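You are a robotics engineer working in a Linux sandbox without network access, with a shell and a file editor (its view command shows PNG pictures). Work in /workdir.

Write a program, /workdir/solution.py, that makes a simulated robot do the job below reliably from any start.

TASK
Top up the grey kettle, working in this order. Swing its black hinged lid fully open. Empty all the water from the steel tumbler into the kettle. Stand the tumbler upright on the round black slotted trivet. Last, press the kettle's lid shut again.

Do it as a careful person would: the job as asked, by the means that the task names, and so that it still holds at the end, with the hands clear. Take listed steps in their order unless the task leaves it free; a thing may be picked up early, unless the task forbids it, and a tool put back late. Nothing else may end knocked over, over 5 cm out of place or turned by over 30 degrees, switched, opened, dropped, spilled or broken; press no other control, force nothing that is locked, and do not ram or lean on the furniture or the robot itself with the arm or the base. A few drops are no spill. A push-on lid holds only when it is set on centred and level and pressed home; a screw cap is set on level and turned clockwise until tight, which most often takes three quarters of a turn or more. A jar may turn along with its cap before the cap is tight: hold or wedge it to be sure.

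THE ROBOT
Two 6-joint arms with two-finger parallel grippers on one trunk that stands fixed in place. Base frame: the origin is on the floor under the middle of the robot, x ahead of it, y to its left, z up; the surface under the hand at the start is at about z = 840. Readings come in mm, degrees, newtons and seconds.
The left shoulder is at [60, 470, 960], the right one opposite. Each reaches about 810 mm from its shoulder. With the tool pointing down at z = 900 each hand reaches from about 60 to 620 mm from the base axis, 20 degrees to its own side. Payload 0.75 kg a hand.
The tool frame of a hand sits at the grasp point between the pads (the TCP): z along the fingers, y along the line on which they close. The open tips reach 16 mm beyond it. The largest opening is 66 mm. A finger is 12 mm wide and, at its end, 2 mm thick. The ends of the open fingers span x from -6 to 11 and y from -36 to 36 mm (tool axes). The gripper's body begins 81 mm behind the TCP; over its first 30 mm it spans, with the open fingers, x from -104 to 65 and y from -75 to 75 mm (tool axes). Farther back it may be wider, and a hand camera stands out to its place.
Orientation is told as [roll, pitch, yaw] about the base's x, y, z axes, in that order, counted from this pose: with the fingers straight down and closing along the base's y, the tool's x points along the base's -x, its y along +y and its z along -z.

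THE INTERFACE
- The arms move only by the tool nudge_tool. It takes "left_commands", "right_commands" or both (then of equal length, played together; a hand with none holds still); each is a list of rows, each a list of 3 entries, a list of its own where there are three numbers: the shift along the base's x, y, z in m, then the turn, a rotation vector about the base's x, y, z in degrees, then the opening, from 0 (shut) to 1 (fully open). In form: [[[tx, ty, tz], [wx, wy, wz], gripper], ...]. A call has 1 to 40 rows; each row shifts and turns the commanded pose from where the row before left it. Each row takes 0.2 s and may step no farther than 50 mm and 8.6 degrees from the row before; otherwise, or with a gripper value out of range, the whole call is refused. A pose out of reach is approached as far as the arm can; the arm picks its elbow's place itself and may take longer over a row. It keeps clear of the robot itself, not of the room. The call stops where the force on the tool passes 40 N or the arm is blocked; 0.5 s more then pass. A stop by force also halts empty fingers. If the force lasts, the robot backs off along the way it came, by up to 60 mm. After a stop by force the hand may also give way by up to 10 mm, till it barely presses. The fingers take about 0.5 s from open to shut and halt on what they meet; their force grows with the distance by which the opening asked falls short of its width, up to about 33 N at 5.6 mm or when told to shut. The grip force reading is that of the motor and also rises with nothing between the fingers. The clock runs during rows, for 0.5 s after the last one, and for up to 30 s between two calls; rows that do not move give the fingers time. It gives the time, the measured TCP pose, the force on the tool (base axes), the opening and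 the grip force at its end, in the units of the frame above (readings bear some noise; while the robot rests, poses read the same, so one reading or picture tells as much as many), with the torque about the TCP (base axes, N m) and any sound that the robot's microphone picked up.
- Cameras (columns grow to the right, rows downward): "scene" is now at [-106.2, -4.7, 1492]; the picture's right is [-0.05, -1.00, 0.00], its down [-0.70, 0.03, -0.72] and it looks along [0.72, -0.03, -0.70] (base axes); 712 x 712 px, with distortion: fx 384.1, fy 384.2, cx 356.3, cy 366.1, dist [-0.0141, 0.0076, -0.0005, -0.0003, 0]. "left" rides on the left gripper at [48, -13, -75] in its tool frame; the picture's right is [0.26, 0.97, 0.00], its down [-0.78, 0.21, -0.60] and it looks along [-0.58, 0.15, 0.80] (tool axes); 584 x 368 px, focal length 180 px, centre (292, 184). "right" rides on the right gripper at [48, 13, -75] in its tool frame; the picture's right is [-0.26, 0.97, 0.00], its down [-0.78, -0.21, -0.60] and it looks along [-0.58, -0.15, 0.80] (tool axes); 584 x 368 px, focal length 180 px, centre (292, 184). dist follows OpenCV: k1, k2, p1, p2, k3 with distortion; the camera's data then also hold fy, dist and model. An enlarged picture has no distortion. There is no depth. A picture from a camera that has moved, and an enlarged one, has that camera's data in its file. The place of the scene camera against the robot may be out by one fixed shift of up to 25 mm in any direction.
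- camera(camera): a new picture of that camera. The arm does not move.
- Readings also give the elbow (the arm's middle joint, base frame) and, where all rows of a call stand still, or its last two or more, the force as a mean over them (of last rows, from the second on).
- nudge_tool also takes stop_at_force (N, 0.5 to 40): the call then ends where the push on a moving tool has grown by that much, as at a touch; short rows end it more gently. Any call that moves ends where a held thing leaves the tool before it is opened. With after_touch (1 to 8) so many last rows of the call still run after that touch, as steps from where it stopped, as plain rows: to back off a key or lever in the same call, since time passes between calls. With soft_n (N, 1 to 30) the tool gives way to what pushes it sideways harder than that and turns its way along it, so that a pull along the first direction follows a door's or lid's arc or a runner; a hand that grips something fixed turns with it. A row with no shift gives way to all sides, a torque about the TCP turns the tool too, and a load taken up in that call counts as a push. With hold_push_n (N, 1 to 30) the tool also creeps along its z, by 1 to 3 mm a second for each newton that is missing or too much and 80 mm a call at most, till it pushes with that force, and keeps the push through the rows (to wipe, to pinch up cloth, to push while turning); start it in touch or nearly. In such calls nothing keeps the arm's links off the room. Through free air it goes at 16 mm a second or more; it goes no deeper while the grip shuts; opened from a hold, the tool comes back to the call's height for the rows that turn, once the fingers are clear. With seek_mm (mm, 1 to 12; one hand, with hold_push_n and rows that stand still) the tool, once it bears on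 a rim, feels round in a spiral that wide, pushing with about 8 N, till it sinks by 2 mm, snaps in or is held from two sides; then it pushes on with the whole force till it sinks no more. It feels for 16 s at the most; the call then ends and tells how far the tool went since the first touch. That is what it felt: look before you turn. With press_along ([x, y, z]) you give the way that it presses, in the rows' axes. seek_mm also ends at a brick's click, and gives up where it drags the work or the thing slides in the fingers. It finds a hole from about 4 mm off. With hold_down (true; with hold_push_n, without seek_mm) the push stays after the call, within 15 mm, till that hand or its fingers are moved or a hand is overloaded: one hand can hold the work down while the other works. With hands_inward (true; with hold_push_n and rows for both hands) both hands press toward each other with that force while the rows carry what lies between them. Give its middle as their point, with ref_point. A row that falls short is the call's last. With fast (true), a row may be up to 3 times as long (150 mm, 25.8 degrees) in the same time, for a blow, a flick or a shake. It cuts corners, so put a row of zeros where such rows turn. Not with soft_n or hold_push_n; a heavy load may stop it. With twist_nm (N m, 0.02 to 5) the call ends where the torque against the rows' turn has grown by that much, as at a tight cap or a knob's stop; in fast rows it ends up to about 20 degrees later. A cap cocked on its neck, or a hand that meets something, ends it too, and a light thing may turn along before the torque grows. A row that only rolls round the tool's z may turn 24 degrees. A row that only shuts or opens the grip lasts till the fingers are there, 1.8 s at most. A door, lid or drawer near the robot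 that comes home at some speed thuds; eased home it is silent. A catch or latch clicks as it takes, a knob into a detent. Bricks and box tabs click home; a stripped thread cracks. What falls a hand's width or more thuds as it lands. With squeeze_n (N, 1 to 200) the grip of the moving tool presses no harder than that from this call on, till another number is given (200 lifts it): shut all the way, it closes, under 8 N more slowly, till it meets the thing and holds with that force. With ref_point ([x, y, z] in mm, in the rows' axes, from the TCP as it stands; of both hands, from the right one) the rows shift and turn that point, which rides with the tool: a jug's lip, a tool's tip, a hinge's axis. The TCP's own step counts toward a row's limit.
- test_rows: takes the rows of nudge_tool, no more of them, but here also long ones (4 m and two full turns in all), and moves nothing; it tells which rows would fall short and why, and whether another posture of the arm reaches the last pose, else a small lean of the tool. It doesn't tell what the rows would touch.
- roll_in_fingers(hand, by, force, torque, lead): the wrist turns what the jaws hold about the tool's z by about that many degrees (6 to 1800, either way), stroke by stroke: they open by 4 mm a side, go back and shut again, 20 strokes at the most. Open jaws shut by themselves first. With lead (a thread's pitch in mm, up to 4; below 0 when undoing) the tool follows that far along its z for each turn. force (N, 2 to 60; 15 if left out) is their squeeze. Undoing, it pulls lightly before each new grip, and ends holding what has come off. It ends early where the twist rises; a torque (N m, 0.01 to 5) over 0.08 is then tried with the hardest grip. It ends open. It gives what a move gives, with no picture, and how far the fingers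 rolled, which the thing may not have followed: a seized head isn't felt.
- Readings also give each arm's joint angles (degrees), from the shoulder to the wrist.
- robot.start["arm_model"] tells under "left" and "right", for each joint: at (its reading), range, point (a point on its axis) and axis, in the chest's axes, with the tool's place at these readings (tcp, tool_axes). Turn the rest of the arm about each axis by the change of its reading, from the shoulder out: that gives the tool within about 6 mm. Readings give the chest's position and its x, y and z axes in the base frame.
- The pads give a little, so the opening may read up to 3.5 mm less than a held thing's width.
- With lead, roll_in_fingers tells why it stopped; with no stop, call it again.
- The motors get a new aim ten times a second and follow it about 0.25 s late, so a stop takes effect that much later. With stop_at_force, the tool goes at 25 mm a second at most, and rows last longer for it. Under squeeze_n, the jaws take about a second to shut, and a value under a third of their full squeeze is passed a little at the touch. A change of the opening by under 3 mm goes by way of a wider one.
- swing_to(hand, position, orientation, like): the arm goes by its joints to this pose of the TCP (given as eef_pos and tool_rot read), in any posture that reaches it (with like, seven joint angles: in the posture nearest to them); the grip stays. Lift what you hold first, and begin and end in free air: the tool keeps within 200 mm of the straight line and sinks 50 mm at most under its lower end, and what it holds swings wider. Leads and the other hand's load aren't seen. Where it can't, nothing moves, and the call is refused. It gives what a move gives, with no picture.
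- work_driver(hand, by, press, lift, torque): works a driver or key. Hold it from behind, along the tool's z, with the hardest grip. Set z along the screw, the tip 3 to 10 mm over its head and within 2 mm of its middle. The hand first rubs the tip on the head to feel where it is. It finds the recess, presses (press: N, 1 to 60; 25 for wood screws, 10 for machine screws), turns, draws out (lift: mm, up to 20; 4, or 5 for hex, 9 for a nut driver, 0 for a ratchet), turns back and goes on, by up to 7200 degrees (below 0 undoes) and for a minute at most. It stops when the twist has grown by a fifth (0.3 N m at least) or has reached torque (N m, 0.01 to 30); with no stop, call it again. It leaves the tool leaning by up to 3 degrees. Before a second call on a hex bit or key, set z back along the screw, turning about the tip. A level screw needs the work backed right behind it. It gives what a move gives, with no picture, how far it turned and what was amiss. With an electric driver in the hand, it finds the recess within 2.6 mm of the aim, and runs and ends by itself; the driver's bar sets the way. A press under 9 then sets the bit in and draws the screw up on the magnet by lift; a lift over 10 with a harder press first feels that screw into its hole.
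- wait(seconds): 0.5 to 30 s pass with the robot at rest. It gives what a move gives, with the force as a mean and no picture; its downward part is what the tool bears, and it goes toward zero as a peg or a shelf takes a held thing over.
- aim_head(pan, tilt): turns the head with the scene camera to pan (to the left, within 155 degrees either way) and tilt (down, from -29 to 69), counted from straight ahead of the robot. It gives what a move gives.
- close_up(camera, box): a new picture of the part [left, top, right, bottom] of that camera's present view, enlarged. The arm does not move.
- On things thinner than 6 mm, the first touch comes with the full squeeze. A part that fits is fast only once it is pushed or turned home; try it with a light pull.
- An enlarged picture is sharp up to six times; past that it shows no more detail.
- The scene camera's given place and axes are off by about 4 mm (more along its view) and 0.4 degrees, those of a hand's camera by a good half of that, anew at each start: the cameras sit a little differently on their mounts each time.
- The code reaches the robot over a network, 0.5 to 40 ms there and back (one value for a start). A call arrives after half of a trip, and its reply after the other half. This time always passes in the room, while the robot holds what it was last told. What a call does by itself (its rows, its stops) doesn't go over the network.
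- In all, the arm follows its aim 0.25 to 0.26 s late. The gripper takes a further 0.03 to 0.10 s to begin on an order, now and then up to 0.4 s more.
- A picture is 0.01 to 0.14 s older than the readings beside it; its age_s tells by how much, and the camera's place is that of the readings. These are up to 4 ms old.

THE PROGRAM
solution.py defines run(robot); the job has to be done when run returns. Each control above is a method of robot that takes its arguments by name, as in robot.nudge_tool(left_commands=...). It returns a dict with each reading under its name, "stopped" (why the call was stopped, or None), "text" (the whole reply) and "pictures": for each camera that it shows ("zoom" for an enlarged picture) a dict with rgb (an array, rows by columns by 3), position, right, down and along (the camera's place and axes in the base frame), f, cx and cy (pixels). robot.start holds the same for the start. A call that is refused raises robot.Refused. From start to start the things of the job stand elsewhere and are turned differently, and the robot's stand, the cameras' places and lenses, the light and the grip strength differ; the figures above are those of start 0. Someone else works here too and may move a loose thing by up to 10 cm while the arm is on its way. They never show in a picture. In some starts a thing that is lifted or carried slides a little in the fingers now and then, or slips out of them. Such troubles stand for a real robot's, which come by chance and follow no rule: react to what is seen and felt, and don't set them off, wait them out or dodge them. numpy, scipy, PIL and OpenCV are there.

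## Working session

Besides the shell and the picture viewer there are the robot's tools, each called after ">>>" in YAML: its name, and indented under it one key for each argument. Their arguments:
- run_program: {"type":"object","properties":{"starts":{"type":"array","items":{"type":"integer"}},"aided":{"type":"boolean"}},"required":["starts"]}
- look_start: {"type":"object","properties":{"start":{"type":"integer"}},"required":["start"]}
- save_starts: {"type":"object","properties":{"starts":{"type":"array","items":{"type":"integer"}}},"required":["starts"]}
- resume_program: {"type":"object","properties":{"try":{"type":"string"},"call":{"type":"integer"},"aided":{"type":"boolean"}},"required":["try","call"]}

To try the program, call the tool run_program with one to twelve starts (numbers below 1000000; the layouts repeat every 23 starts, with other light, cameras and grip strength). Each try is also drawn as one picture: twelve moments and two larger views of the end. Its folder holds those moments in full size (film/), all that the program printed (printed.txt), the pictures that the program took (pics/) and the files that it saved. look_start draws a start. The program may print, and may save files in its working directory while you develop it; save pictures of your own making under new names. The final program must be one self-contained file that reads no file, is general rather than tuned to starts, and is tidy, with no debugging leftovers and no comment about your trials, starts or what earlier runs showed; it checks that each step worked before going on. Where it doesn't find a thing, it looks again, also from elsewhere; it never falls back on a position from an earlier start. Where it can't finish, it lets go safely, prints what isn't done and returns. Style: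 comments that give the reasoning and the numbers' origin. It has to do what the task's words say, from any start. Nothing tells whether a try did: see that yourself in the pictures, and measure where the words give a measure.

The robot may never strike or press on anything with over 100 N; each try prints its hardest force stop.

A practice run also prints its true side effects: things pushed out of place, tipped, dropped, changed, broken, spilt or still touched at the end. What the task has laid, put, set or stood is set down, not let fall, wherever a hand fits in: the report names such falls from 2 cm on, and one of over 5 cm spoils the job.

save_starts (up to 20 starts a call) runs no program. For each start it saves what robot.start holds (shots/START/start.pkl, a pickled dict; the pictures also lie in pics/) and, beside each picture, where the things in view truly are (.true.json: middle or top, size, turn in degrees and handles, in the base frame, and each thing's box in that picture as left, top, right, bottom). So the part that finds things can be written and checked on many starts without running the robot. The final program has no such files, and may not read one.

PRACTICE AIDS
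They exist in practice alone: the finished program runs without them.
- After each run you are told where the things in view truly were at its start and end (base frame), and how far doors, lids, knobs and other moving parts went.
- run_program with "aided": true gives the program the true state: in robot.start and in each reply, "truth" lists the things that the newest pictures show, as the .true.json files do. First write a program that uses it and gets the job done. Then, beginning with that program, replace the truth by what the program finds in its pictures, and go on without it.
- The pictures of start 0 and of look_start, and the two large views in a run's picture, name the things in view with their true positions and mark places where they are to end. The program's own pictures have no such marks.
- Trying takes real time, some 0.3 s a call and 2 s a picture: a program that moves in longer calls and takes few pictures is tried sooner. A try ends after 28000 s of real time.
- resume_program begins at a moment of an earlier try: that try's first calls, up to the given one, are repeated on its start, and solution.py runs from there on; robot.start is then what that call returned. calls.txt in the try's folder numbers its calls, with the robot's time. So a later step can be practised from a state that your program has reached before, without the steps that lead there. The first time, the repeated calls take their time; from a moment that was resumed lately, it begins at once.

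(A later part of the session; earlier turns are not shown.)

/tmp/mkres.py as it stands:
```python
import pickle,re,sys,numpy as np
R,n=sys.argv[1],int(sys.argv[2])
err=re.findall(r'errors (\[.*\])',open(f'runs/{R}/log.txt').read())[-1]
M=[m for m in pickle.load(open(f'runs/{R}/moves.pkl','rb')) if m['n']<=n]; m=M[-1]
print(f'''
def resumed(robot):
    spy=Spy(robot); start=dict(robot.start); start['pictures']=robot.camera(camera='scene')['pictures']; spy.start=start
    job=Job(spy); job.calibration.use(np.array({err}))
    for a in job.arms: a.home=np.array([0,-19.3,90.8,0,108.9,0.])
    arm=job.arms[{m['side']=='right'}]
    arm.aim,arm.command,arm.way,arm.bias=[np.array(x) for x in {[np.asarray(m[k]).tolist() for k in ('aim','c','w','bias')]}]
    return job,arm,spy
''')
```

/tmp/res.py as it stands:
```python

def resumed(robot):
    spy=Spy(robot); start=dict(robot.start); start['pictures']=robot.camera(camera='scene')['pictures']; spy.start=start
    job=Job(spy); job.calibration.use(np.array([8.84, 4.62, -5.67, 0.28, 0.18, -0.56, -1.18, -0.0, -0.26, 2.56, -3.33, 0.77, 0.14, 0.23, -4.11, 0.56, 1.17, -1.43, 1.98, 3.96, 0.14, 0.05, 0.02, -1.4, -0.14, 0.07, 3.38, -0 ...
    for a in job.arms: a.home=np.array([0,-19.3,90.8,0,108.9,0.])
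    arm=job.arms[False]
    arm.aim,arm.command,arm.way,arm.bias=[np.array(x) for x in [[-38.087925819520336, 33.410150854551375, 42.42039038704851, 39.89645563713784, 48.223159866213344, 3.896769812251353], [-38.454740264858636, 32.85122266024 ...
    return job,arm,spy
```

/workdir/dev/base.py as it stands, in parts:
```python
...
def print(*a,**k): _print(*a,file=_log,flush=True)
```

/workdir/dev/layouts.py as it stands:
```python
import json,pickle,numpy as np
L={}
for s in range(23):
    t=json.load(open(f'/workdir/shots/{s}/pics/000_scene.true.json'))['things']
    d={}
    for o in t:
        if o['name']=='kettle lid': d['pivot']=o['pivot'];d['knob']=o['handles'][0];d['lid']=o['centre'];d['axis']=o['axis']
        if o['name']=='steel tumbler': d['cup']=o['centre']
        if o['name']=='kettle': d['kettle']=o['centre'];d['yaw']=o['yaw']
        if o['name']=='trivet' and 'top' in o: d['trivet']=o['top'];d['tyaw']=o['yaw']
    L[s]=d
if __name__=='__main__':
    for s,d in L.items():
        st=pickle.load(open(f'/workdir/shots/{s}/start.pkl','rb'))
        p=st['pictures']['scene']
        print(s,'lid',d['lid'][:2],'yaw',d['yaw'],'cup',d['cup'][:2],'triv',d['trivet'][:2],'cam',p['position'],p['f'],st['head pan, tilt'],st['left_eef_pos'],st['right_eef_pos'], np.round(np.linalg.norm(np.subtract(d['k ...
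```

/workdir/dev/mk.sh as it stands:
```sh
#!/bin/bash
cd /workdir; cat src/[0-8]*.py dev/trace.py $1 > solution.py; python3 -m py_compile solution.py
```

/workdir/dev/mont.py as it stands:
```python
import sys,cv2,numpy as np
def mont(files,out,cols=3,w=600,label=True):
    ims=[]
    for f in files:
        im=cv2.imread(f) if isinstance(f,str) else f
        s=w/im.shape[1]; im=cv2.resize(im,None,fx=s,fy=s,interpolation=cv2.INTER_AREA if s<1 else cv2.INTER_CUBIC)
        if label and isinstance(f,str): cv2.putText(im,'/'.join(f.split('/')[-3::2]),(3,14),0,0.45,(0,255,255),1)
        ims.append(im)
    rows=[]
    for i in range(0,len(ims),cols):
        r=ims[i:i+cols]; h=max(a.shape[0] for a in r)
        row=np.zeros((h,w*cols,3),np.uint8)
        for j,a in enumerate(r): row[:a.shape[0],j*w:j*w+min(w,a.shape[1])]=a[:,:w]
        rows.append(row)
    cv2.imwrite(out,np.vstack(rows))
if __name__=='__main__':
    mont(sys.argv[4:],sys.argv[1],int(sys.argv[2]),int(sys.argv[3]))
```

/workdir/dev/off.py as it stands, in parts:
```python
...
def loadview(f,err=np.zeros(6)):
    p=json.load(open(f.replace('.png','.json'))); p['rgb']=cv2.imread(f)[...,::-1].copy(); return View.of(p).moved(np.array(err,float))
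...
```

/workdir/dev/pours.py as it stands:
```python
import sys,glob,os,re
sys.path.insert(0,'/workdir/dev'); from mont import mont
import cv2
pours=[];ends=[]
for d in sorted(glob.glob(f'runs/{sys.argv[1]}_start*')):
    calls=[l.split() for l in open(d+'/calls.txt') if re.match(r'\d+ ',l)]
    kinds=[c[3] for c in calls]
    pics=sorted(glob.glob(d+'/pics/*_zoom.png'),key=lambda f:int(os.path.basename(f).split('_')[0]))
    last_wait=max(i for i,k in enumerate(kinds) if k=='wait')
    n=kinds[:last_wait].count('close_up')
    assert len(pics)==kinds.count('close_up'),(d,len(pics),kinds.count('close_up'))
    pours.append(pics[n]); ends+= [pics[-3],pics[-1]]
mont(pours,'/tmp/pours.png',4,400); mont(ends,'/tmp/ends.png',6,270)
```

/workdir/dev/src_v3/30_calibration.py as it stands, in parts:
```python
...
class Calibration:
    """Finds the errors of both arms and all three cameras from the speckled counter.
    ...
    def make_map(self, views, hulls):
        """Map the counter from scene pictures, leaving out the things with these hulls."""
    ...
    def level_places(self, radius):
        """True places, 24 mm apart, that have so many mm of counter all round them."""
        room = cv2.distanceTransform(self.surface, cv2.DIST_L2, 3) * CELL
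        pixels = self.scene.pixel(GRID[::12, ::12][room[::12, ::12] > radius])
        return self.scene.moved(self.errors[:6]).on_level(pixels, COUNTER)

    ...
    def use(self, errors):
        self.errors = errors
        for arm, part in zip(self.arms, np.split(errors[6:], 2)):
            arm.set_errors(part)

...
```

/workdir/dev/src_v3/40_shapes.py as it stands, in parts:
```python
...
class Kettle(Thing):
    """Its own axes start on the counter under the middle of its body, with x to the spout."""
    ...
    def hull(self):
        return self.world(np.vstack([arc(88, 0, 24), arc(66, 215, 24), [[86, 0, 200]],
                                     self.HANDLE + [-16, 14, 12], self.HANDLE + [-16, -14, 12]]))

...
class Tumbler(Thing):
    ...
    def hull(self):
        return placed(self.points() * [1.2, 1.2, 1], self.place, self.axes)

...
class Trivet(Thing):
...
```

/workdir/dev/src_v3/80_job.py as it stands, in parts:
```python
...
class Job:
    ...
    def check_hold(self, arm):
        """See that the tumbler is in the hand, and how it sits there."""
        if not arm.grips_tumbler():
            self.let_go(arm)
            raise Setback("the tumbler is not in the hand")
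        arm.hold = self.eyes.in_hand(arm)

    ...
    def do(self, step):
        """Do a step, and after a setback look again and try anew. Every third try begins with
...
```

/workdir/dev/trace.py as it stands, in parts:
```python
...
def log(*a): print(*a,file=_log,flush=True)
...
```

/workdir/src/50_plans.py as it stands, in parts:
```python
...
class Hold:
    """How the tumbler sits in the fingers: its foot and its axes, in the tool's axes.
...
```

```bash
cd /workdir; cp dev/final_v3.py solution.py; grep -E "^>|^<|hold|!" runs/055_start2318/log.txt | cut -c1-230 | sed -n 4,40p
```

```text
> fetch   call 130 t 162.4
> pick_up Stand{'arm': 'left', 'place': [293.0, -66.8, 840.0], 'heading': -66.3, 'cost': 0.0} call 130 t 162.4
  hold 146 [ 7. 36. 28.  0.] open 55.6 tilt 0.4 
<  fetch Pour{'arm': 'left', 'heading': -29.7, 'way': -119.7, 'drift': 0.0, 'aim': [0.0, 18.0, 0.0], 'heights': [192.0, 176.7, 172.1, 163.8, 162.0, 166.3, 163.5, 159.7, 160.8, 161.0, 158.4, 148.8], 'cost': 13.2}
  hold 151 [ 7.4 35.3 28.   0.4] open 55.6 tilt 0.1 
> tip_out Pour{'arm': 'left', 'heading': -29.7, 'way': -119.7, 'drift': 0.0, 'aim': [0.0, 18.0, 0.0], 'heights': [192.0, 176.7, 172.1, 163.8, 162.0, 166.3, 163.5, 159.7, 160.8, 161.0, 158.4, 148.8], 'cost': 13.2} call 151 t 197.9
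  hold 155 [ 7.7 35.6 27.1  0. ] open 55.6 tilt 44.4 
  hold 165 [ 8.  34.3 29.3 -1. ] open 54.8 tilt 107.8 
> fetch   call 166 t 225.9
> set_aside left right call 166 t 225.9
> put_down Stand{'arm': 'left', 'place': [305.2, -5.2, 840.0], 'heading': -62.5, 'cost': 0.0} call 166 t 225.9
  hold 169 [ 9.  35.5 30.5  0.2] open 54.1 tilt 1.1 
> lower left  call 169 t 235.8
<  lower True
> pick_up Stand{'arm': 'right', 'place': [304.5, -4.5, 840.0], 'heading': 62.8, 'cost': 0.0} call 184 t 258.3
  hold 200 [14.5 48.7 29.2 -0.3] open 55.1 tilt 1.0 
<  fetch Stand{'arm': 'right', 'place': [465.6, -180.8, 858.0], 'heading': 36.0, 'cost': 0.0}
> put_down Stand{'arm': 'right', 'place': [465.6, -180.8, 858.0], 'heading': 36.0, 'cost': 0.0} call 200 t 281.6
  hold 204 [14.5 49.4 30.3 -0.7] open 54.9 tilt 0.9 
> lower right  call 205 t 284.0
<  lower True
   ! off the path right q [ 37.4 -12.2 132.2   8.3  -0.7 -13.8] meant [ 37.5 -12.3 131.9  12.5  -0.7 -17.9] tcp error [-0.5 -1.1 -3.5] call 214
> shut_lid call 220 t 306.0
> swing_by_knob KnobPinch{'arm': 'left', 'turn': 160.0, 'lean': 60.0, 'swivel': -40.0, 'cost': 3.1} True call 220 t 306.0
   ! 233 nudge_tool None click [-7.0, 7.6, -4.7] [3.1, 0.3, 0.6]
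> lower left  call 243 t 344.9
<  lower True
```

```bash
cd /workdir; python3 /tmp/mkres.py 052_start2318 146 > /tmp/res.py; cat > /tmp/exp3.py <<'EOF'
def run(robot):
    job,arm,spy=resumed(robot)
    job.kettle=Kettle(585.5,33.9,353.6,79.6); job.trivet=Trivet(465.6,-180.8); job.tumbler=Tumbler(291.5,-68.3)
    arm.hold=Hold(); arm.load=0.2; arm.grip=0
    job.calibration.level_places=lambda r: PLACES
    job.check_hold(arm)
    for step in (job.empty_tumbler,job.stand_tumbler,job.shut_lid): job.do(step)
    print('Done.')
EOF
grep -n "def level_places" -A16 src/30_calibration.py; grep -n "def make_map" -A22 src/30_calibration.py; ls runs/052_start2318/pics | head -30; head -12 runs/052_start2318/log.txt | cut -c1-200; head -16 runs/052_start2318/calls.txt
```

```text
79:    def level_places(self, radius):
80-        """True places, 24 mm apart, that have so many mm of counter all round them."""
81-        room = cv2.distanceTransform(self.surface, cv2.DIST_L2, 3) * CELL
82-        pixels = self.scene.pixel(GRID[::12, ::12][room[::12, ::12] > radius])
83-        return self.scene.moved(self.errors[:6]).on_level(pixels, COUNTER)
84-
85-    def patches(self, view, free, half, search):
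86-        """Map points and the pixels at which the view shows them, by patch correlation."""
87-        ray = GRID - view.position
88-        footprint = view.depth(GRID) * norm(ray) / abs(ray[..., 2]) / view.focal
89-        valid = view.shows(GRID) & (view.sample(free, GRID) > 0.99) & (footprint < 9)
90-        pattern = speckles(view.sample(view.brightness(0.4), GRID), valid)
91-        usable = cv2.erode((valid & self.bare).astype(np.uint8),
92-                           np.ones((2 * half - 6,) * 2, np.uint8))
93-        reach = half + search
94-        points, pixels = [], []
95-        for i, j in np.argwhere(usable[reach:-reach:9, reach:-reach:9]) * 9 + reach:
47:    def make_map(self, views, hulls):
48-        """Map the counter from scene pictures, leaving out the things with these hulls."""
49-        self.scene = views[0]
50-        seen = [view.shows(GRID) for view in views]
51-        count = np.sum(seen, 0)
52-        brightness = (sum(view.sample(view.brightness(0.8), GRID) * shown
53-                          for view, shown in zip(views, seen)) / np.maximum(count, 1))
54-        brightness = brightness.astype(np.float32)
55-        # The counter is dark, with weak edges. Anything else lies off its plane.
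56-        smooth = cv2.GaussianBlur(brightness, (0, 0), 1.5)
57-        usual = np.median(brightness[(count > 0) & (abs(GRID[..., 0] - 420) < 180)])
58-        other = (smooth > usual + 0.75) | (np.hypot(*np.gradient(smooth)) > 0.1) | (count == 0)
59-        other = cv2.morphologyEx(other.astype(np.uint8), cv2.MORPH_CLOSE, np.ones((9, 9), np.uint8))
60-        _, labels, stats, _ = cv2.connectedComponentsWithStats(other)
61-        other = ((labels > 0) & (stats[labels, cv2.CC_STAT_AREA] > 60)).astype(np.uint8)
62-        covered = np.zeros_like(other)
63-        for hull in hulls:
64-            shadow = self.scene.on_level(self.scene.moved(self.errors[:6]).pixel(hull), COUNTER)
65-            cells = ((shadow - GRID[0, 0])[:, 1::-1] / CELL).astype(np.int32)
66-            cv2.fillConvexPoly(covered, cv2.convexHull(cells), 1)
67-        bare = 1 - cv2.dilate(other | covered, np.ones((5, 5), np.uint8))
68-        # The cupboards below the counter's front edge show as strips nearer than x = 260.
69-        _, labels, stats, middles = cv2.connectedComponentsWithStats(bare)
000_left.json
000_left.png
000_right.json
000_right.png
000_scene.json
000_scene.png
001_zoom.json
001_zoom.png
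002_zoom.json
002_zoom.png
003_zoom.json
003_zoom.png
004_zoom.json
004_zoom.png
005_zoom.json
005_zoom.png
006_zoom.json
006_zoom.png
007_zoom.json
007_zoom.png
008_zoom.json
008_zoom.png
009_zoom.json
009_zoom.png
010_zoom.json
010_zoom.png
011_zoom.json
011_zoom.png
015_left.json
015_left.png
> calibrate call 0 t 0.0
      q Kettle [592.   36.7 840. ] 0.49 
   gauge -8.0
      q Kettle [583.8  37.  840. ] 0.59 
      grain [686.  438.3 858. ] 0.05
      grain [ 465.9 -178.5  858. ] 0.54
      q Trivet [ 464.8 -178.5  840. ] 0.66 
      q Tumbler [290.8 -66.1 840. ] 0.52 
  look 9 kettle [583.8  37.  840. ] h354.2 lid1.3 (err [6.6 2.4 0. ] h0.2 lid-0.0) trivet [ 464.8 -178.5  840. ] (err [4.8 1.5]) cup [290.8 -66.1 840. ] (err [3.8 0.9 0.5] tilt 0) cpu 1.4
   sightings 20 [11, 9] worst misfit 0.52
   errors [4.85, 5.73, -7.06, -0.3, 0.21, -0.49, -1.19, 0.15, -0.36, 2.56, -3.32, 0.83, 0.12, 0.16, -3.56, 2.33, 1.26, -1.54, 0.55, 2.56, -0.16, -0.13, 0.0, -1.34, -0.56, 0.18, 3.3, -0.28, 2.2, -0.09,
      q Kettle [585.  34. 840.] 0.61 
1 0.0 s close_up
2 0.5 s close_up
3 1.0 s close_up
4 1.7 s close_up
5 2.2 s close_up
6 2.6 s close_up
7 2.7 s close_up
8 2.8 s close_up
9 3.1 s close_up
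10 3.2 s close_up
11 3.2 s close_up
12 4.6 s swing_to
13 6.1 s wait
14 6.2 s camera
15 8.1 s swing_to
16 9.6 s wait
```

```bash
cd /workdir; cat > /tmp/pl.py <<'EOF'
exec(open('/workdir/dev/off.py').read())
import re
R='runs/052_start2318'; c=Calibration(arms); c.errors[2]=-8
c.make_map([loadview(f'{R}/pics/{n}_zoom.png') for n in('010','011')],[t.hull() for t in (Kettle(583.8,37,354.2,1.3),Trivet(464.8,-178.5),Tumbler(290.8,-66.1))])
c.use(np.array(eval(re.findall(r'errors (\[.*\])',open(R+'/log.txt').read())[-1])))
P=c.level_places(45); P=P[(P[:,0]<460)&(abs(P[:,1])<230)]
print('PLACES=np.array(',P.round(1).tolist(),')')
EOF
python3 /tmp/pl.py > /tmp/places.py; cut -c1-200 /tmp/places.py; cat /tmp/res.py /tmp/places.py /tmp/exp3.py > /tmp/extra.py; dev/mk.sh /tmp/extra.py
```

```text
PLACES=np.array( [[304.0, -218.7, 840.0], [304.1, -194.9, 840.0], [304.2, -171.1, 840.0], [304.3, -147.4, 840.0], [304.5, -123.6, 840.0], [304.6, -99.9, 840.0], [304.7, -76.2, 840.0], [304.8, -52.5, 8
```

>>> resume_program:
  try: "052_start2318"
  call: 146

```text
start 2318: the program ran to its end; ended at 417 s after 148 calls; force stops 0; side effects: none; picture: runs/056_start2318/film.png
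truly, at the start (base frame, mm): kettle lid middle [574.0, 35.0, 1039.0], turned to -0.0 degrees (shut 0.0, open 82.0); steel tumbler middle [287.0, -67.0, 888.0], turned -156.0 degrees; kettle middle [546.0, 38.0, 938.0], turned 174.0 degrees; trivet top [460.0, -180.0, 858.0], turned -90.0 degrees; water bowl middle [620.0, 400.0, 872.0], turned -90.0 degrees; trivet middle [460.0, -180.0, 849.0], turned -90.0 degrees; small steel bowl middle [580.0, 650.0, 858.0], turned -90.0 degrees
truly, at the end (base frame, mm): kettle lid middle [573.0, 35.0, 1039.0], turned to -0.0 degrees (shut 0.0, open 82.0); steel tumbler middle [458.0, -177.0, 906.0], turned -162.0 degrees; kettle middle [546.0, 38.0, 938.0], turned 174.0 degrees; trivet top [460.0, -180.0, 858.0], turned -90.0 degrees; water bowl middle [620.0, 400.0, 872.0], turned -90.0 degrees; small steel bowl middle [580.0, 650.0, 858.0], turned -90.0 degrees; trivet middle [460.0, -180.0, 849.0], turned -90.0 degrees
truly, parts that move: kettle lid turns from 0 (shut) to 82 (open) degrees: -0 at the start, -0 to 82 on the way, -0 at the end; kettle switch turns from 0 (shut) to 14 (open) degrees: -0 at the start, -0 to -0 on the way, 0 at the end; top drawer slides from 0 (shut) to 465 (open) mm: 0 at the start, 0 to 0 on the way, 0 at the end; right burner knob turns from 0 (shut) to 170 (open) degrees: 0 at the start, 0 to 0 on the way, 0 at the end; gas cock turns from 0 (shut) to 90 (open) degrees: -0 at the start, -0 to -0 on the way, -0 at the end; second drawer slides from 0 (shut) to 465 (open) mm: 0 at the start, 0 to 0 on the way, 0 at the end
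Done.
```

```bash
cd /workdir; cp dev/final_v3.py solution.py; grep -E "^>|^<|hold|!" runs/056_start2318/log.txt | cut -c1-200 | head -24; ls runs/056_start2318/pics | tail -8; ls runs/056_start2318/film
```

```text
  hold 2 [ 9.9 61.  27.   0. ] open 59.4 tilt 1.5 
> empty_tumbler call 2 t 187.5
> fetch   call 2 t 187.5
> set_aside left left call 2 t 187.5
> put_down Stand{'arm': 'left', 'place': [304.2, -171.1, 840.0], 'heading': -69.0, 'cost': 0.0} call 2 t 187.5
  hold 5 [10.6 61.4 26.3  0. ] open 59.4 tilt 0.8 
> lower left  call 5 t 194.7
<  lower True
   ! off the path left q [-67.7  20.   93.7  -4.3   4.3   0.7] meant [-68.   20.1  93.2   0.3   4.9  -4. ] tcp error [ 3.   1.8 -0.4] call 14
> pick_up Stand{'arm': 'left', 'place': [306.9, -168.8, 840.0], 'heading': -68.7, 'cost': 0.0} call 20 t 216.8
   ! off the path left q [-67.9  39.7  87.7 -11.1  -6.1   7.4] meant [-67.8  39.6  87.8  -4.7  -6.    1.2] tcp error [ 2.5  0.2 -0.7] call 32
  hold 38 [ 3.2 34.9 28.8  0.7] open 55.0 tilt 0.1 
<  fetch Pour{'arm': 'left', 'heading': -39.7, 'way': -114.7, 'drift': -25.0, 'aim': [0.0, 18.0, 0.0], 'heights': [201.0, 181.8, 162.6, 145.0, 137.4, 133.1, 129.9, 124.6, 119.0, 113.0, 109.2, 118.3], 
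  hold 43 [ 6.2 31.1 28.1 -0.8] open 54.1 tilt 0.6 
> tip_out Pour{'arm': 'left', 'heading': -39.7, 'way': -114.7, 'drift': -25.0, 'aim': [0.0, 18.0, 0.0], 'heights': [201.0, 181.8, 162.6, 145.0, 137.4, 133.1, 129.9, 124.6, 119.0, 113.0, 109.2, 118.3],
  hold 47 [ 5.9 30.5 28.4 -1.1] open 54.1 tilt 44.8 
  hold 54 [ 7.2 20.8 25.8 -1.4] open 52.1 tilt 108.9 
> fetch   call 55 t 280.6
> set_aside left right call 55 t 280.6
> put_down Stand{'arm': 'left', 'place': [305.1, -5.1, 840.0], 'heading': -62.5, 'cost': 0.0} call 55 t 280.6
  hold 58 [ 5.8 17.5 26.4 -0.2] open 51.2 tilt 1.1 
> lower left  call 58 t 290.5
<  lower True
> pick_up Stand{'arm': 'right', 'place': [308.4, -1.8, 840.0], 'heading': 62.6, 'cost': 0.0} call 73 t 313.0
323_zoom.json
323_zoom.png
333_zoom.json
333_zoom.png
334_zoom.json
334_zoom.png
335_zoom.json
335_zoom.png
00_0s.png
01_24s.png
02_48s.png
03_65s.png
04_88s.png
05_115s.png
06_149s.png
07_188s.png
08_238s.png
09_281s.png
10_351s.png
11_417s.png
```

View /workdir/runs/056_start2318/film.png

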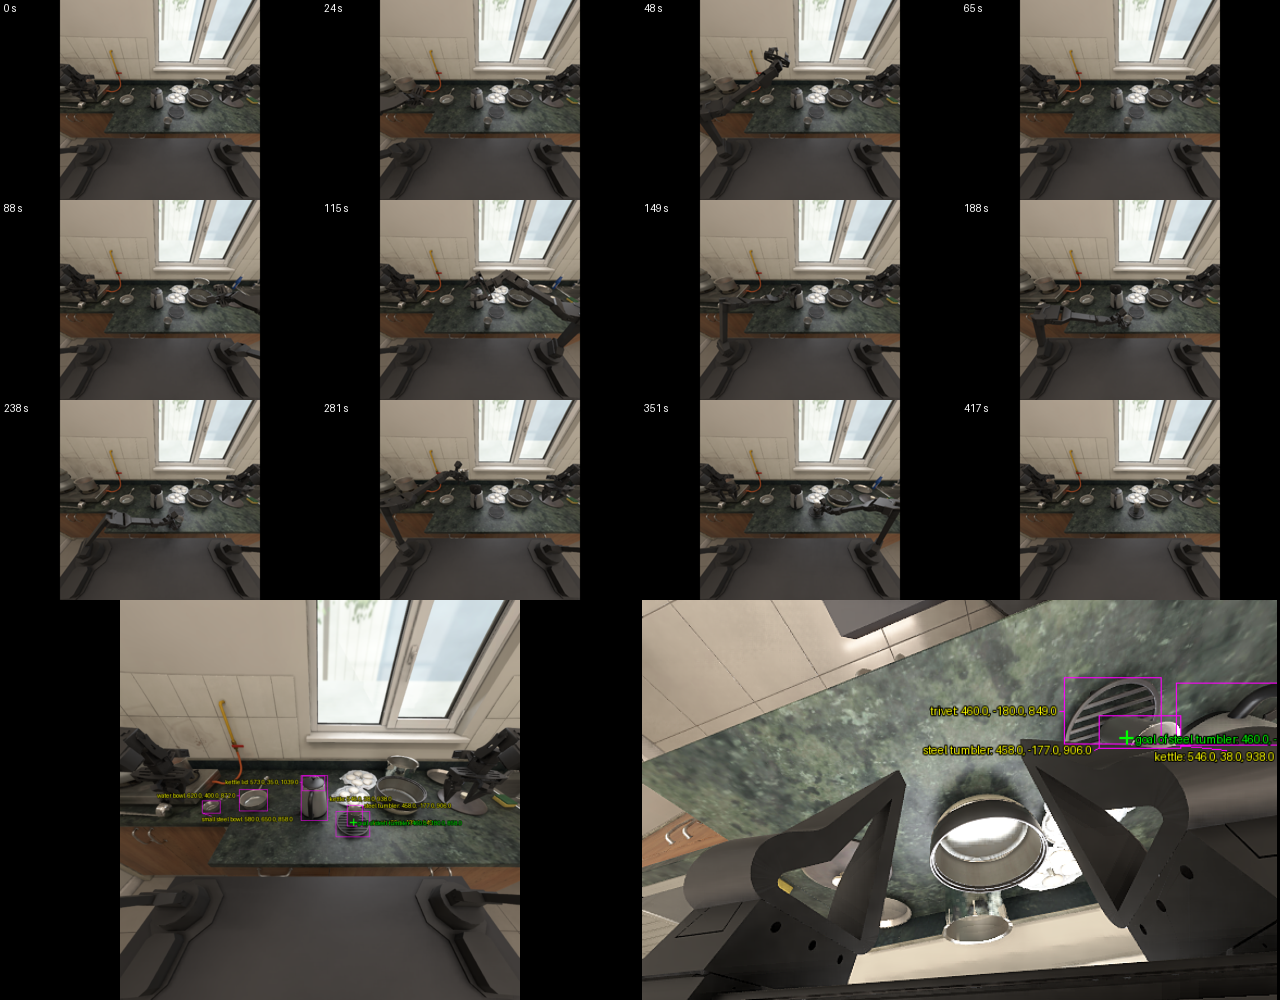

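```bash
cd /workdir; python3 - <<'EOF'
import glob,re
rows=[]
for f in sorted(glob.glob('runs/0[2-5]*/log.txt')):
    t=open(f).read()
    for seg in t.split('> pick_up')[1:]:
        H=re.findall(r'hold \d+ \[(.*?)\] open ([\d.]+) tilt ([\d.]+)',seg)
        if any(float(h[2])>90 for h in H):
            o=[float(h[1]) for h in H]; rows.append((round(o[-1]-o[0],1),f.split('/')[1],o,[round(float(h[0].split()[1])) for h in H],[round(float(h[0].split()[0])) for h in H]))
rows.sort(); print(len(rows))
for r in rows[:9]+rows[-4:]: print(r)
import numpy as np; print(np.percentile([r[0] for r in rows],[10,25,50,75,90]))
EOF
python3 dev/mont.py /tmp/r.png 3 500 runs/056_start2318/pics/333_zoom.png $(ls runs/056_start2318/pics/*_left.png | sed -n '5p;7p')
```

```text
104
(-3.8, '056_start2318', [55.0, 54.1, 54.1, 52.1, 51.2], [35, 31, 30, 21, 18], [3, 6, 6, 7, 6])
(-3.6, '027_start60', [55.3, 53.5, 53.5, 52.2, 51.7], [37, 32, 32, 32, 28], [8, 11, 11, 11, 12])
(-3.6, '033_start72', [54.5, 54.5, 54.5, 54.0, 53.6, 53.6, 52.8, 52.1, 52.1, 52.1, 51.9, 50.9, 50.9, 50.9, 50.9], [26, 26, 26, 26, 26, 31, 28, 26, 27, 27, 25, 23, 23, 21, 21], [2, 2, 2, 2, 2, 10, 11, 12, 10, 10, 10, 12, 12, 12, 12])
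(-3.5, '028_start17', [57.5, 56.6, 56.6, 54.6, 54.4, 54.7, 54.3, 54.3, 54.3, 54.0, 54.0], [55, 51, 51, 41, 41, 41, 40, 42, 42, 38, 39], [7, 8, 8, 14, 13, 13, 12, 12, 12, 13, 12])
(-3.3, '028_start13', [55.3, 55.2, 55.2, 55.2, 55.2, 55.2, 55.2, 55.2, 55.2, 53.5, 52.0], [35, 35, 35, 35, 36, 35, 35, 35, 35, 34, 30], [9, 8, 8, 8, 8, 8, 8, 8, 8, 12, 13])
(-3.3, '029_start13', [57.7, 57.4, 57.0, 56.5, 54.4, 54.4, 54.4, 54.4], [46, 48, 48, 48, 44, 43, 43, 43], [10, 10, 10, 10, 14, 14, 14, 13])
(-3.1, '029_start6', [57.0, 56.4, 56.4, 56.4, 55.6, 55.6, 53.9, 53.9], [51, 51, 51, 51, 45, 45, 40, 40], [12, 12, 12, 12, 14, 14, 13, 13])
(-3.1, '030_start21', [55.5, 55.5, 55.5, 55.5, 55.5, 55.5, 53.4, 53.2, 52.5, 52.4, 52.4], [26, 35, 35, 35, 35, 35, 35, 32, 28, 28, 29], [2, 8, 8, 8, 8, 8, 8, 12, 12, 12, 12])
(-2.9, '027_start67', [55.2, 55.2, 55.2, 54.5, 52.3], [36, 36, 36, 36, 32], [8, 6, 9, 9, 13])
(0.0, '026_start48', [54.1, 54.1, 54.1, 54.1, 54.1], [35, 36, 35, 34, 35], [10, 9, 10, 9, 10])
(0.1, '025_start39', [54.0, 54.0, 54.1, 54.1, 54.1], [33, 34, 34, 33, 34], [7, 7, 7, 8, 7])
(0.1, '029_start18', [55.2, 55.2, 55.2, 55.3, 55.3], [31, 31, 32, 35, 41], [9, 9, 8, 6, 5])
(1.0, '029_start61', [57.0, 59.4, 58.2, 58.2, 58.2, 58.2, 57.8, 57.8, 57.8, 57.8, 58.0], [46, 68, 68, 68, 67, 66, 68, 68, 68, 69, 66], [13, 18, 18, 19, 19, 20, 19, 19, 19, 19, 19])
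[-2.77 -1.6  -0.7  -0.4  -0.1 ]
```

View /tmp/r.png

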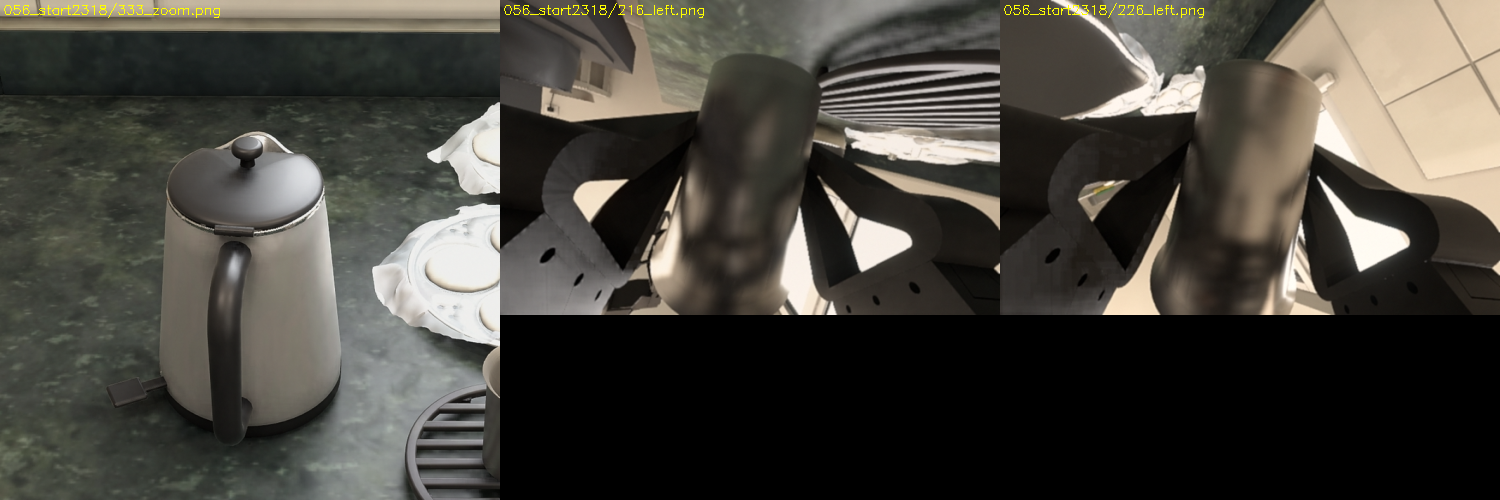

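```bash
cd /workdir; cat src/[0-8]*.py > solution.py; cp solution.py dev/final_v4.py; python3 -m py_compile solution.py; awk 'length>100' solution.py | wc -l; grep -nE "open\(|pickle|truth|SHORT|ASIDES" solution.py; md5sum solution.py
```

```text
0
44d1caaaccc7397f34a7071bf77bcf43  solution.py
```

>>> run_program:
  starts: [2323,2324,2325,2326,2327,2328,2329,2330,2331,2332,2333,2334]

```text
start 2323: the program ran to its end; ended at 309 s after 224 calls; force stops 0; side effects: none; picture: runs/057_start2323/film.png
truly, at the start (base frame, mm): kettle lid middle [444.0, 23.0, 1039.0], turned to -0.0 degrees (shut 0.0, open 82.0); steel tumbler middle [264.0, 50.0, 888.0], turned -94.0 degrees; kettle middle [440.0, 51.0, 938.0], turned 99.0 degrees; trivet top [470.0, -235.0, 858.0], turned 88.0 degrees; trivet middle [470.0, -235.0, 849.0], turned 88.0 degrees; water bowl middle [620.0, 400.0, 872.0], turned -90.0 degrees
truly, at the end (base frame, mm): kettle lid middle [446.0, 25.0, 1039.0], turned to -0.0 degrees (shut 0.0, open 82.0); steel tumbler middle [470.0, -231.0, 906.0], turned -132.0 degrees; kettle middle [441.0, 53.0, 938.0], turned 102.0 degrees; trivet top [470.0, -235.0, 858.0], turned 87.0 degrees; trivet middle [470.0, -235.0, 849.0], turned 87.0 degrees; water bowl middle [620.0, 400.0, 872.0], turned -90.0 degrees; small steel bowl middle [580.0, 650.0, 858.0], turned -90.0 degrees
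truly, parts that move: kettle lid turns from 0 (shut) to 82 (open) degrees: -0 at the start, -0 to 82 on the way, -0 at the end; kettle switch turns from 0 (shut) to 14 (open) degrees: -0 at the start, -0 to -0 on the way, 0 at the end; top drawer slides from 0 (shut) to 465 (open) mm: 0 at the start, 0 to 0 on the way, 0 at the end; right burner knob turns from 0 (shut) to 170 (open) degrees: 0 at the start, 0 to 0 on the way, 0 at the end; gas cock turns from 0 (shut) to 90 (open) degrees: -0 at the start, -0 to -0 on the way, -0 at the end; second drawer slides from 0 (shut) to 465 (open) mm: 0 at the start, 0 to 0 on the way, 0 at the end
Done.

start 2324: the program ran to its end; ended at 297 s after 215 calls; force stops 0; side effects: none; picture: runs/057_start2324/film.png
truly, at the start (base frame, mm): kettle lid middle [499.0, 77.0, 1039.0], turned to -0.0 degrees (shut 0.0, open 82.0); steel tumbler middle [316.0, -201.0, 888.0], turned 87.0 degrees; kettle middle [524.0, 64.0, 938.0], turned -27.0 degrees; trivet top [473.0, -168.0, 858.0], turned 93.0 degrees; small steel bowl middle [580.0, 550.0, 858.0], turned -90.0 degrees
truly, at the end (base frame, mm): kettle lid middle [500.0, 76.0, 1039.0], turned to -0.0 degrees (shut 0.0, open 82.0); steel tumbler middle [472.0, -168.0, 906.0], turned 42.0 degrees; kettle middle [525.0, 64.0, 938.0], turned -25.0 degrees; trivet top [473.0, -168.0, 858.0], turned 93.0 degrees; small steel bowl middle [580.0, 550.0, 858.0], turned -90.0 degrees
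truly, parts that move: kettle lid turns from 0 (shut) to 82 (open) degrees: -0 at the start, -0 to 82 on the way, -0 at the end; kettle switch turns from 0 (shut) to 14 (open) degrees: -0 at the start, -0 to -0 on the way, 0 at the end; top drawer slides from 0 (shut) to 465 (open) mm: 0 at the start, 0 to 0 on the way, 0 at the end; right burner knob turns from 0 (shut) to 170 (open) degrees: 0 at the start, 0 to 0 on the way, 0 at the end; gas cock turns from 0 (shut) to 90 (open) degrees: -0 at the start, -0 to -0 on the way, -0 at the end; second drawer slides from 0 (shut) to 465 (open) mm: 0 at the start, 0 to 0 on the way, 0 at the end
Done.

start 2325: the program ran to its end; ended at 296 s after 218 calls; force stops 0; side effects: none; picture: runs/057_start2325/film.png
truly, at the start (base frame, mm): kettle lid middle [415.0, 61.0, 1039.0], turned to -0.0 degrees (shut 0.0, open 82.0); steel tumbler middle [385.0, -117.0, 888.0], turned 70.0 degrees; kettle middle [440.0, 73.0, 938.0], turned 27.0 degrees; trivet top [390.0, -306.0, 858.0], turned -73.0 degrees; trivet middle [390.0, -306.0, 849.0], turned -73.0 degrees; small steel bowl middle [580.0, 600.0, 858.0], turned -90.0 degrees; water bowl middle [620.0, 350.0, 872.0], turned -90.0 degrees
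truly, at the end (base frame, mm): kettle lid middle [415.0, 61.0, 1039.0], turned to -0.0 degrees (shut 0.0, open 82.0); steel tumbler middle [391.0, -303.0, 906.0], turned 39.0 degrees; kettle middle [440.0, 73.0, 938.0], turned 27.0 degrees; trivet top [390.0, -306.0, 858.0], turned -73.0 degrees; trivet middle [390.0, -306.0, 849.0], turned -73.0 degrees; small steel bowl middle [580.0, 600.0, 858.0], turned -90.0 degrees; water bowl middle [620.0, 350.0, 872.0], turned -90.0 degrees
truly, parts that move: kettle lid turns from 0 (shut) to 82 (open) degrees: -0 at the start, -0 to 82 on the way, -0 at the end; kettle switch turns from 0 (shut) to 14 (open) degrees: -0 at the start, -0 to -0 on the way, 0 at the end; top drawer slides from 0 (shut) to 465 (open) mm: 0 at the start, 0 to 0 on the way, 0 at the end; gas cock turns from 0 (shut) to 90 (open) degrees: -0 at the start, -0 to -0 on the way, -0 at the end; second drawer slides from 0 (shut) to 465 (open) mm: 0 at the start, 0 to 0 on the way, 0 at the end
Done.

start 2326: the program ran to its end; ended at 310 s after 221 calls; force stops 0; side effects: none; picture: runs/057_start2326/film.png
truly, at the start (base frame, mm): kettle lid middle [520.0, 40.0, 1039.0], turned to -0.0 degrees (shut 0.0, open 82.0); steel tumbler middle [339.0, -20.0, 888.0], turned 18.0 degrees; kettle middle [516.0, 68.0, 938.0], turned 100.0 degrees; trivet top [405.0, -269.0, 858.0], turned -95.0 degrees; trivet middle [405.0, -269.0, 849.0], turned -95.0 degrees
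truly, at the end (base frame, mm): kettle lid middle [520.0, 41.0, 1039.0], turned to -0.0 degrees (shut 0.0, open 82.0); steel tumbler middle [407.0, -268.0, 906.0], turned -48.0 degrees; kettle middle [516.0, 69.0, 938.0], turned 101.0 degrees; trivet top [405.0, -269.0, 858.0], turned -95.0 degrees; trivet middle [405.0, -269.0, 849.0], turned -95.0 degrees
truly, parts that move: kettle lid turns from 0 (shut) to 82 (open) degrees: -0 at the start, -0 to 82 on the way, -0 at the end; kettle switch turns from 0 (shut) to 14 (open) degrees: -0 at the start, -0 to -0 on the way, 0 at the end; top drawer slides from 0 (shut) to 465 (open) mm: 0 at the start, 0 to 0 on the way, 0 at the end; right burner knob turns from 0 (shut) to 170 (open) degrees: 0 at the start, 0 to 0 on the way, 0 at the end; second drawer slides from 0 (shut) to 465 (open) mm: 0 at the start, 0 to 0 on the way, 0 at the end
Done.

start 2327: the program ran to its end; ended at 307 s after 215 calls; force stops 0; side effects: none; picture: runs/057_start2327/film.png
truly, at the start (base frame, mm): kettle lid middle [464.0, 52.0, 1039.0], turned to -0.0 degrees (shut 0.0, open 82.0); steel tumbler middle [348.0, -244.0, 888.0], turned -30.0 degrees; kettle middle [469.0, 80.0, 938.0], turned 82.0 degrees; trivet top [526.0, -178.0, 858.0], turned -176.0 degrees
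truly, at the end (base frame, mm): kettle lid middle [464.0, 52.0, 1039.0], turned to -0.0 degrees (shut 0.0, open 82.0); steel tumbler middle [521.0, -183.0, 906.0], turned -11.0 degrees; kettle middle [469.0, 80.0, 938.0], turned 82.0 degrees; trivet top [526.0, -178.0, 858.0], turned -176.0 degrees
truly, parts that move: kettle lid turns from 0 (shut) to 82 (open) degrees: -0 at the start, -0 to 82 on the way, -0 at the end; top drawer slides from 0 (shut) to 465 (open) mm: 0 at the start, 0 to 0 on the way, 0 at the end; kettle switch turns from 0 (shut) to 14 (open) degrees: -0 at the start, -0 to -0 on the way, 0 at the end; right burner knob turns from 0 (shut) to 170 (open) degrees: 0 at the start, 0 to 0 on the way, 0 at the end; left steelware cupboard door turns from 0 (shut) to 108 (open) degrees: 0 at the start, 0 to 0 on the way, 0 at the end
Done.

start 2328: the program ran to its end; ended at 300 s after 215 calls; force stops 0; side effects: none; picture: runs/057_start2328/film.png
truly, at the start (base frame, mm): kettle lid middle [513.0, 39.0, 1039.0], turned to -0.0 degrees (shut 0.0, open 82.0); steel tumbler middle [263.0, -25.0, 888.0], turned 87.0 degrees; kettle middle [533.0, 59.0, 938.0], turned 46.0 degrees; trivet top [415.0, -226.0, 858.0], turned 79.0 degrees; trivet middle [415.0, -226.0, 849.0], turned 79.0 degrees; water bowl middle [620.0, 400.0, 872.0], turned -90.0 degrees
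truly, at the end (base frame, mm): kettle lid middle [514.0, 40.0, 1039.0], turned to -0.0 degrees (shut 0.0, open 82.0); steel tumbler middle [411.0, -221.0, 906.0], turned 18.0 degrees; kettle middle [534.0, 59.0, 938.0], turned 45.0 degrees; trivet top [415.0, -226.0, 858.0], turned 79.0 degrees; trivet middle [415.0, -226.0, 849.0], turned 79.0 degrees; water bowl middle [620.0, 400.0, 872.0], turned -90.0 degrees; small steel bowl middle [580.0, 650.0, 858.0], turned -90.0 degrees
truly, parts that move: kettle lid turns from 0 (shut) to 82 (open) degrees: -0 at the start, -0 to 82 on the way, -0 at the end; top drawer slides from 0 (shut) to 465 (open) mm: 0 at the start, 0 to 0 on the way, 0 at the end; gas cock turns from 0 (shut) to 90 (open) degrees: -0 at the start, -0 to -0 on the way, -0 at the end; kettle switch turns from 0 (shut) to 14 (open) degrees: -0 at the start, -0 to -0 on the way, 0 at the end; second drawer slides from 0 (shut) to 465 (open) mm: 0 at the start, 0 to 0 on the way, 0 at the end
Done.

start 2329: the program ran to its end; ended at 379 s after 280 calls; force stops 0; side effects: none; picture: runs/057_start2329/film.png
truly, at the start (base frame, mm): kettle lid middle [469.0, 104.0, 1039.0], turned to -0.0 degrees (shut 0.0, open 82.0); steel tumbler middle [265.0, -1.0, 888.0], turned -171.0 degrees; kettle middle [485.0, 81.0, 938.0], turned -55.0 degrees; trivet top [361.0, -229.0, 858.0], turned 78.0 degrees; trivet middle [361.0, -229.0, 849.0], turned 78.0 degrees; water bowl middle [620.0, 400.0, 872.0], turned -90.0 degrees
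truly, at the end (base frame, mm): kettle lid middle [468.0, 106.0, 1039.0], turned to -0.0 degrees (shut 0.0, open 82.0); steel tumbler middle [360.0, -223.0, 906.0], turned 170.0 degrees; kettle middle [484.0, 82.0, 938.0], turned -56.0 degrees; trivet top [361.0, -229.0, 858.0], turned 78.0 degrees; trivet middle [361.0, -229.0, 849.0], turned 78.0 degrees; water bowl middle [620.0, 400.0, 872.0], turned -90.0 degrees
truly, parts that move: kettle lid turns from 0 (shut) to 82 (open) degrees: -0 at the start, -0 to 82 on the way, -0 at the end; kettle switch turns from 0 (shut) to 14 (open) degrees: -0 at the start, -0 to -0 on the way, 0 at the end; top drawer slides from 0 (shut) to 465 (open) mm: 0 at the start, 0 to 0 on the way, 0 at the end; right burner knob turns from 0 (shut) to 170 (open) degrees: 0 at the start, 0 to 0 on the way, 0 at the end; gas cock turns from 0 (shut) to 90 (open) degrees: -0 at the start, -0 to -0 on the way, -0 at the end; second drawer slides from 0 (shut) to 465 (open) mm: 0 at the start, 0 to 0 on the way, 0 at the end
Setback: the tumbler is not where it was
Done.

start 2330: the program ran to its end; ended at 359 s after 254 calls; force stops 0; side effects: none; picture: runs/057_start2330/film.png
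truly, at the start (base frame, mm): kettle lid middle [549.0, 34.0, 1039.0], turned to -0.0 degrees (shut 0.0, open 82.0); steel tumbler middle [287.0, -97.0, 888.0], turned 61.0 degrees; kettle middle [556.0, 7.0, 938.0], turned -76.0 degrees; trivet top [362.0, -274.0, 858.0], turned -179.0 degrees; trivet middle [362.0, -274.0, 849.0], turned -179.0 degrees; small steel bowl middle [580.0, 600.0, 858.0], turned -90.0 degrees; water bowl middle [620.0, 350.0, 872.0], turned -90.0 degrees
truly, at the end (base frame, mm): kettle lid middle [551.0, 32.0, 1039.0], turned to -0.0 degrees (shut 0.0, open 82.0); steel tumbler middle [365.0, -272.0, 906.0], turned 3.0 degrees; kettle middle [556.0, 5.0, 938.0], turned -78.0 degrees; trivet top [362.0, -274.0, 858.0], turned -179.0 degrees; trivet middle [362.0, -274.0, 849.0], turned -179.0 degrees; small steel bowl middle [580.0, 600.0, 858.0], turned -90.0 degrees; water bowl middle [620.0, 350.0, 872.0], turned -90.0 degrees
truly, parts that move: kettle lid turns from 0 (shut) to 82 (open) degrees: -0 at the start, -0 to 82 on the way, -0 at the end; kettle switch turns from 0 (shut) to 14 (open) degrees: -0 at the start, -0 to -0 on the way, 0 at the end; top drawer slides from 0 (shut) to 465 (open) mm: 0 at the start, 0 to 0 on the way, 0 at the end; gas cock turns from 0 (shut) to 90 (open) degrees: -0 at the start, -0 to -0 on the way, -0 at the end; right burner knob turns from 0 (shut) to 170 (open) degrees: 0 at the start, 0 to 0 on the way, 0 at the end; second drawer slides from 0 (shut) to 465 (open) mm: 0 at the start, 0 to 0 on the way, 0 at the end
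Done.

start 2331: the program ran to its end; ended at 368 s after 262 calls; force stops 0; side effects: none; picture: runs/057_start2331/film.png
truly, at the start (base frame, mm): kettle lid middle [595.0, 121.0, 1039.0], turned to -0.0 degrees (shut 0.0, open 82.0); steel tumbler middle [345.0, 17.0, 888.0], turned 46.0 degrees; kettle middle [571.0, 136.0, 938.0], turned 149.0 degrees; trivet top [420.0, -226.0, 858.0], turned -179.0 degrees; trivet middle [420.0, -226.0, 849.0], turned -179.0 degrees
truly, at the end (base frame, mm): kettle lid middle [595.0, 121.0, 1039.0], turned to -0.0 degrees (shut 0.0, open 82.0); steel tumbler middle [422.0, -226.0, 906.0], turned 57.0 degrees; kettle middle [571.0, 136.0, 938.0], turned 149.0 degrees; trivet top [420.0, -226.0, 858.0], turned -179.0 degrees; trivet middle [420.0, -226.0, 849.0], turned -179.0 degrees
truly, parts that move: kettle lid turns from 0 (shut) to 82 (open) degrees: -0 at the start, -0 to 82 on the way, -0 at the end; kettle switch turns from 0 (shut) to 14 (open) degrees: -0 at the start, -0 to -0 on the way, 0 at the end; top drawer slides from 0 (shut) to 465 (open) mm: 0 at the start, 0 to 0 on the way, 0 at the end; second drawer slides from 0 (shut) to 465 (open) mm: 0 at the start, 0 to 0 on the way, 0 at the end
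Done.

start 2332: the program ran to its end; ended at 317 s after 226 calls; force stops 0; side effects: none; picture: runs/057_start2332/film.png
truly, at the start (base frame, mm): kettle lid middle [498.0, 149.0, 1039.0], turned to -0.0 degrees (shut 0.0, open 82.0); steel tumbler middle [280.0, -105.0, 888.0], turned 25.0 degrees; kettle middle [500.0, 177.0, 938.0], turned 86.0 degrees; trivet top [452.0, -181.0, 858.0], turned -92.0 degrees; water bowl middle [620.0, 450.0, 872.0], turned -90.0 degrees; trivet middle [452.0, -181.0, 849.0], turned -92.0 degrees
truly, at the end (base frame, mm): kettle lid middle [498.0, 150.0, 1039.0], turned to -0.0 degrees (shut 0.0, open 82.0); steel tumbler middle [451.0, -181.0, 906.0], turned 38.0 degrees; kettle middle [500.0, 178.0, 938.0], turned 86.0 degrees; trivet top [452.0, -181.0, 858.0], turned -92.0 degrees; water bowl middle [620.0, 450.0, 872.0], turned -90.0 degrees; trivet middle [452.0, -181.0, 849.0], turned -92.0 degrees
truly, parts that move: kettle lid turns from 0 (shut) to 82 (open) degrees: -0 at the start, -0 to 82 on the way, -0 at the end; kettle switch turns from 0 (shut) to 14 (open) degrees: -0 at the start, -0 to -0 on the way, 0 at the end; top drawer slides from 0 (shut) to 465 (open) mm: 0 at the start, 0 to 0 on the way, 0 at the end; gas cock turns from 0 (shut) to 90 (open) degrees: -0 at the start, -0 to -0 on the way, -0 at the end
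Done.

start 2333: the program ran to its end; ended at 361 s after 259 calls; force stops 0; side effects: none; picture: runs/057_start2333/film.png
truly, at the start (base frame, mm): kettle lid middle [557.0, 99.0, 1039.0], turned to -0.0 degrees (shut 0.0, open 82.0); steel tumbler middle [295.0, -199.0, 888.0], turned 152.0 degrees; kettle middle [583.0, 110.0, 938.0], turned 25.0 degrees; trivet top [457.0, -210.0, 858.0], turned 86.0 degrees; trivet middle [457.0, -210.0, 849.0], turned 86.0 degrees; water bowl middle [620.0, 400.0, 872.0], turned -90.0 degrees; small steel bowl middle [580.0, 650.0, 858.0], turned -90.0 degrees
truly, at the end (base frame, mm): kettle lid middle [557.0, 98.0, 1039.0], turned to -0.0 degrees (shut 0.0, open 82.0); steel tumbler middle [460.0, -212.0, 906.0], turned 130.0 degrees; kettle middle [582.0, 109.0, 938.0], turned 25.0 degrees; trivet top [457.0, -210.0, 858.0], turned 86.0 degrees; trivet middle [457.0, -210.0, 849.0], turned 86.0 degrees; water bowl middle [620.0, 400.0, 872.0], turned -90.0 degrees; small steel bowl middle [580.0, 650.0, 858.0], turned -90.0 degrees
truly, parts that move: kettle lid turns from 0 (shut) to 82 (open) degrees: -0 at the start, -0 to 82 on the way, -0 at the end; top drawer slides from 0 (shut) to 465 (open) mm: 0 at the start, 0 to 0 on the way, 0 at the end; gas cock turns from 0 (shut) to 90 (open) degrees: -0 at the start, -0 to -0 on the way, -0 at the end; kettle switch turns from 0 (shut) to 14 (open) degrees: -0 at the start, -0 to -0 on the way, 0 at the end; left steelware cupboard door turns from 0 (shut) to 108 (open) degrees: 0 at the start, 0 to 0 on the way, 0 at the end; second drawer slides from 0 (shut) to 465 (open) mm: 0 at the start, 0 to 0 on the way, 0 at the end
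Done.

start 2334: the program ran to its end; ended at 315 s after 226 calls; force stops 0; side effects: none; picture: runs/057_start2334/film.png
truly, at the start (base frame, mm): kettle lid middle [524.0, 223.0, 1039.0], turned to -0.0 degrees (shut 0.0, open 82.0); steel tumbler middle [268.0, 110.0, 888.0], turned 104.0 degrees; kettle middle [551.0, 215.0, 938.0], turned -15.0 degrees; trivet top [460.0, -130.0, 858.0], turned -90.0 degrees; water bowl middle [620.0, 450.0, 872.0], turned -90.0 degrees
truly, at the end (base frame, mm): kettle lid middle [525.0, 222.0, 1039.0], turned to -0.0 degrees (shut 0.0, open 82.0); steel tumbler middle [463.0, -129.0, 906.0], turned 141.0 degrees; kettle middle [551.0, 215.0, 938.0], turned -15.0 degrees; trivet top [460.0, -130.0, 858.0], turned -90.0 degrees; water bowl middle [620.0, 450.0, 872.0], turned -90.0 degrees
truly, parts that move: kettle lid turns from 0 (shut) to 82 (open) degrees: -0 at the start, -0 to 82 on the way, -0 at the end; kettle switch turns from 0 (shut) to 14 (open) degrees: -0 at the start, -0 to -0 on the way, 0 at the end; top drawer slides from 0 (shut) to 465 (open) mm: 0 at the start, 0 to 0 on the way, 0 at the end; gas cock turns from 0 (shut) to 90 (open) degrees: -0 at the start, -0 to -0 on the way, -0 at the end; second drawer slides from 0 (shut) to 465 (open) mm: 0 at the start, 0 to 0 on the way, 0 at the end
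Done.
```

```bash
cd /workdir; python3 dev/pours.py 057; python3 dev/wet.py 057 2>&1 | tail -2; python3 - <<'EOF'
import cv2
im=cv2.imread('/tmp/pours.png'); cv2.imwrite('/tmp/pours.png',cv2.resize(im,None,fx=.8,fy=.8,interpolation=cv2.INTER_AREA))
EOF
```

```text
(no output)
```

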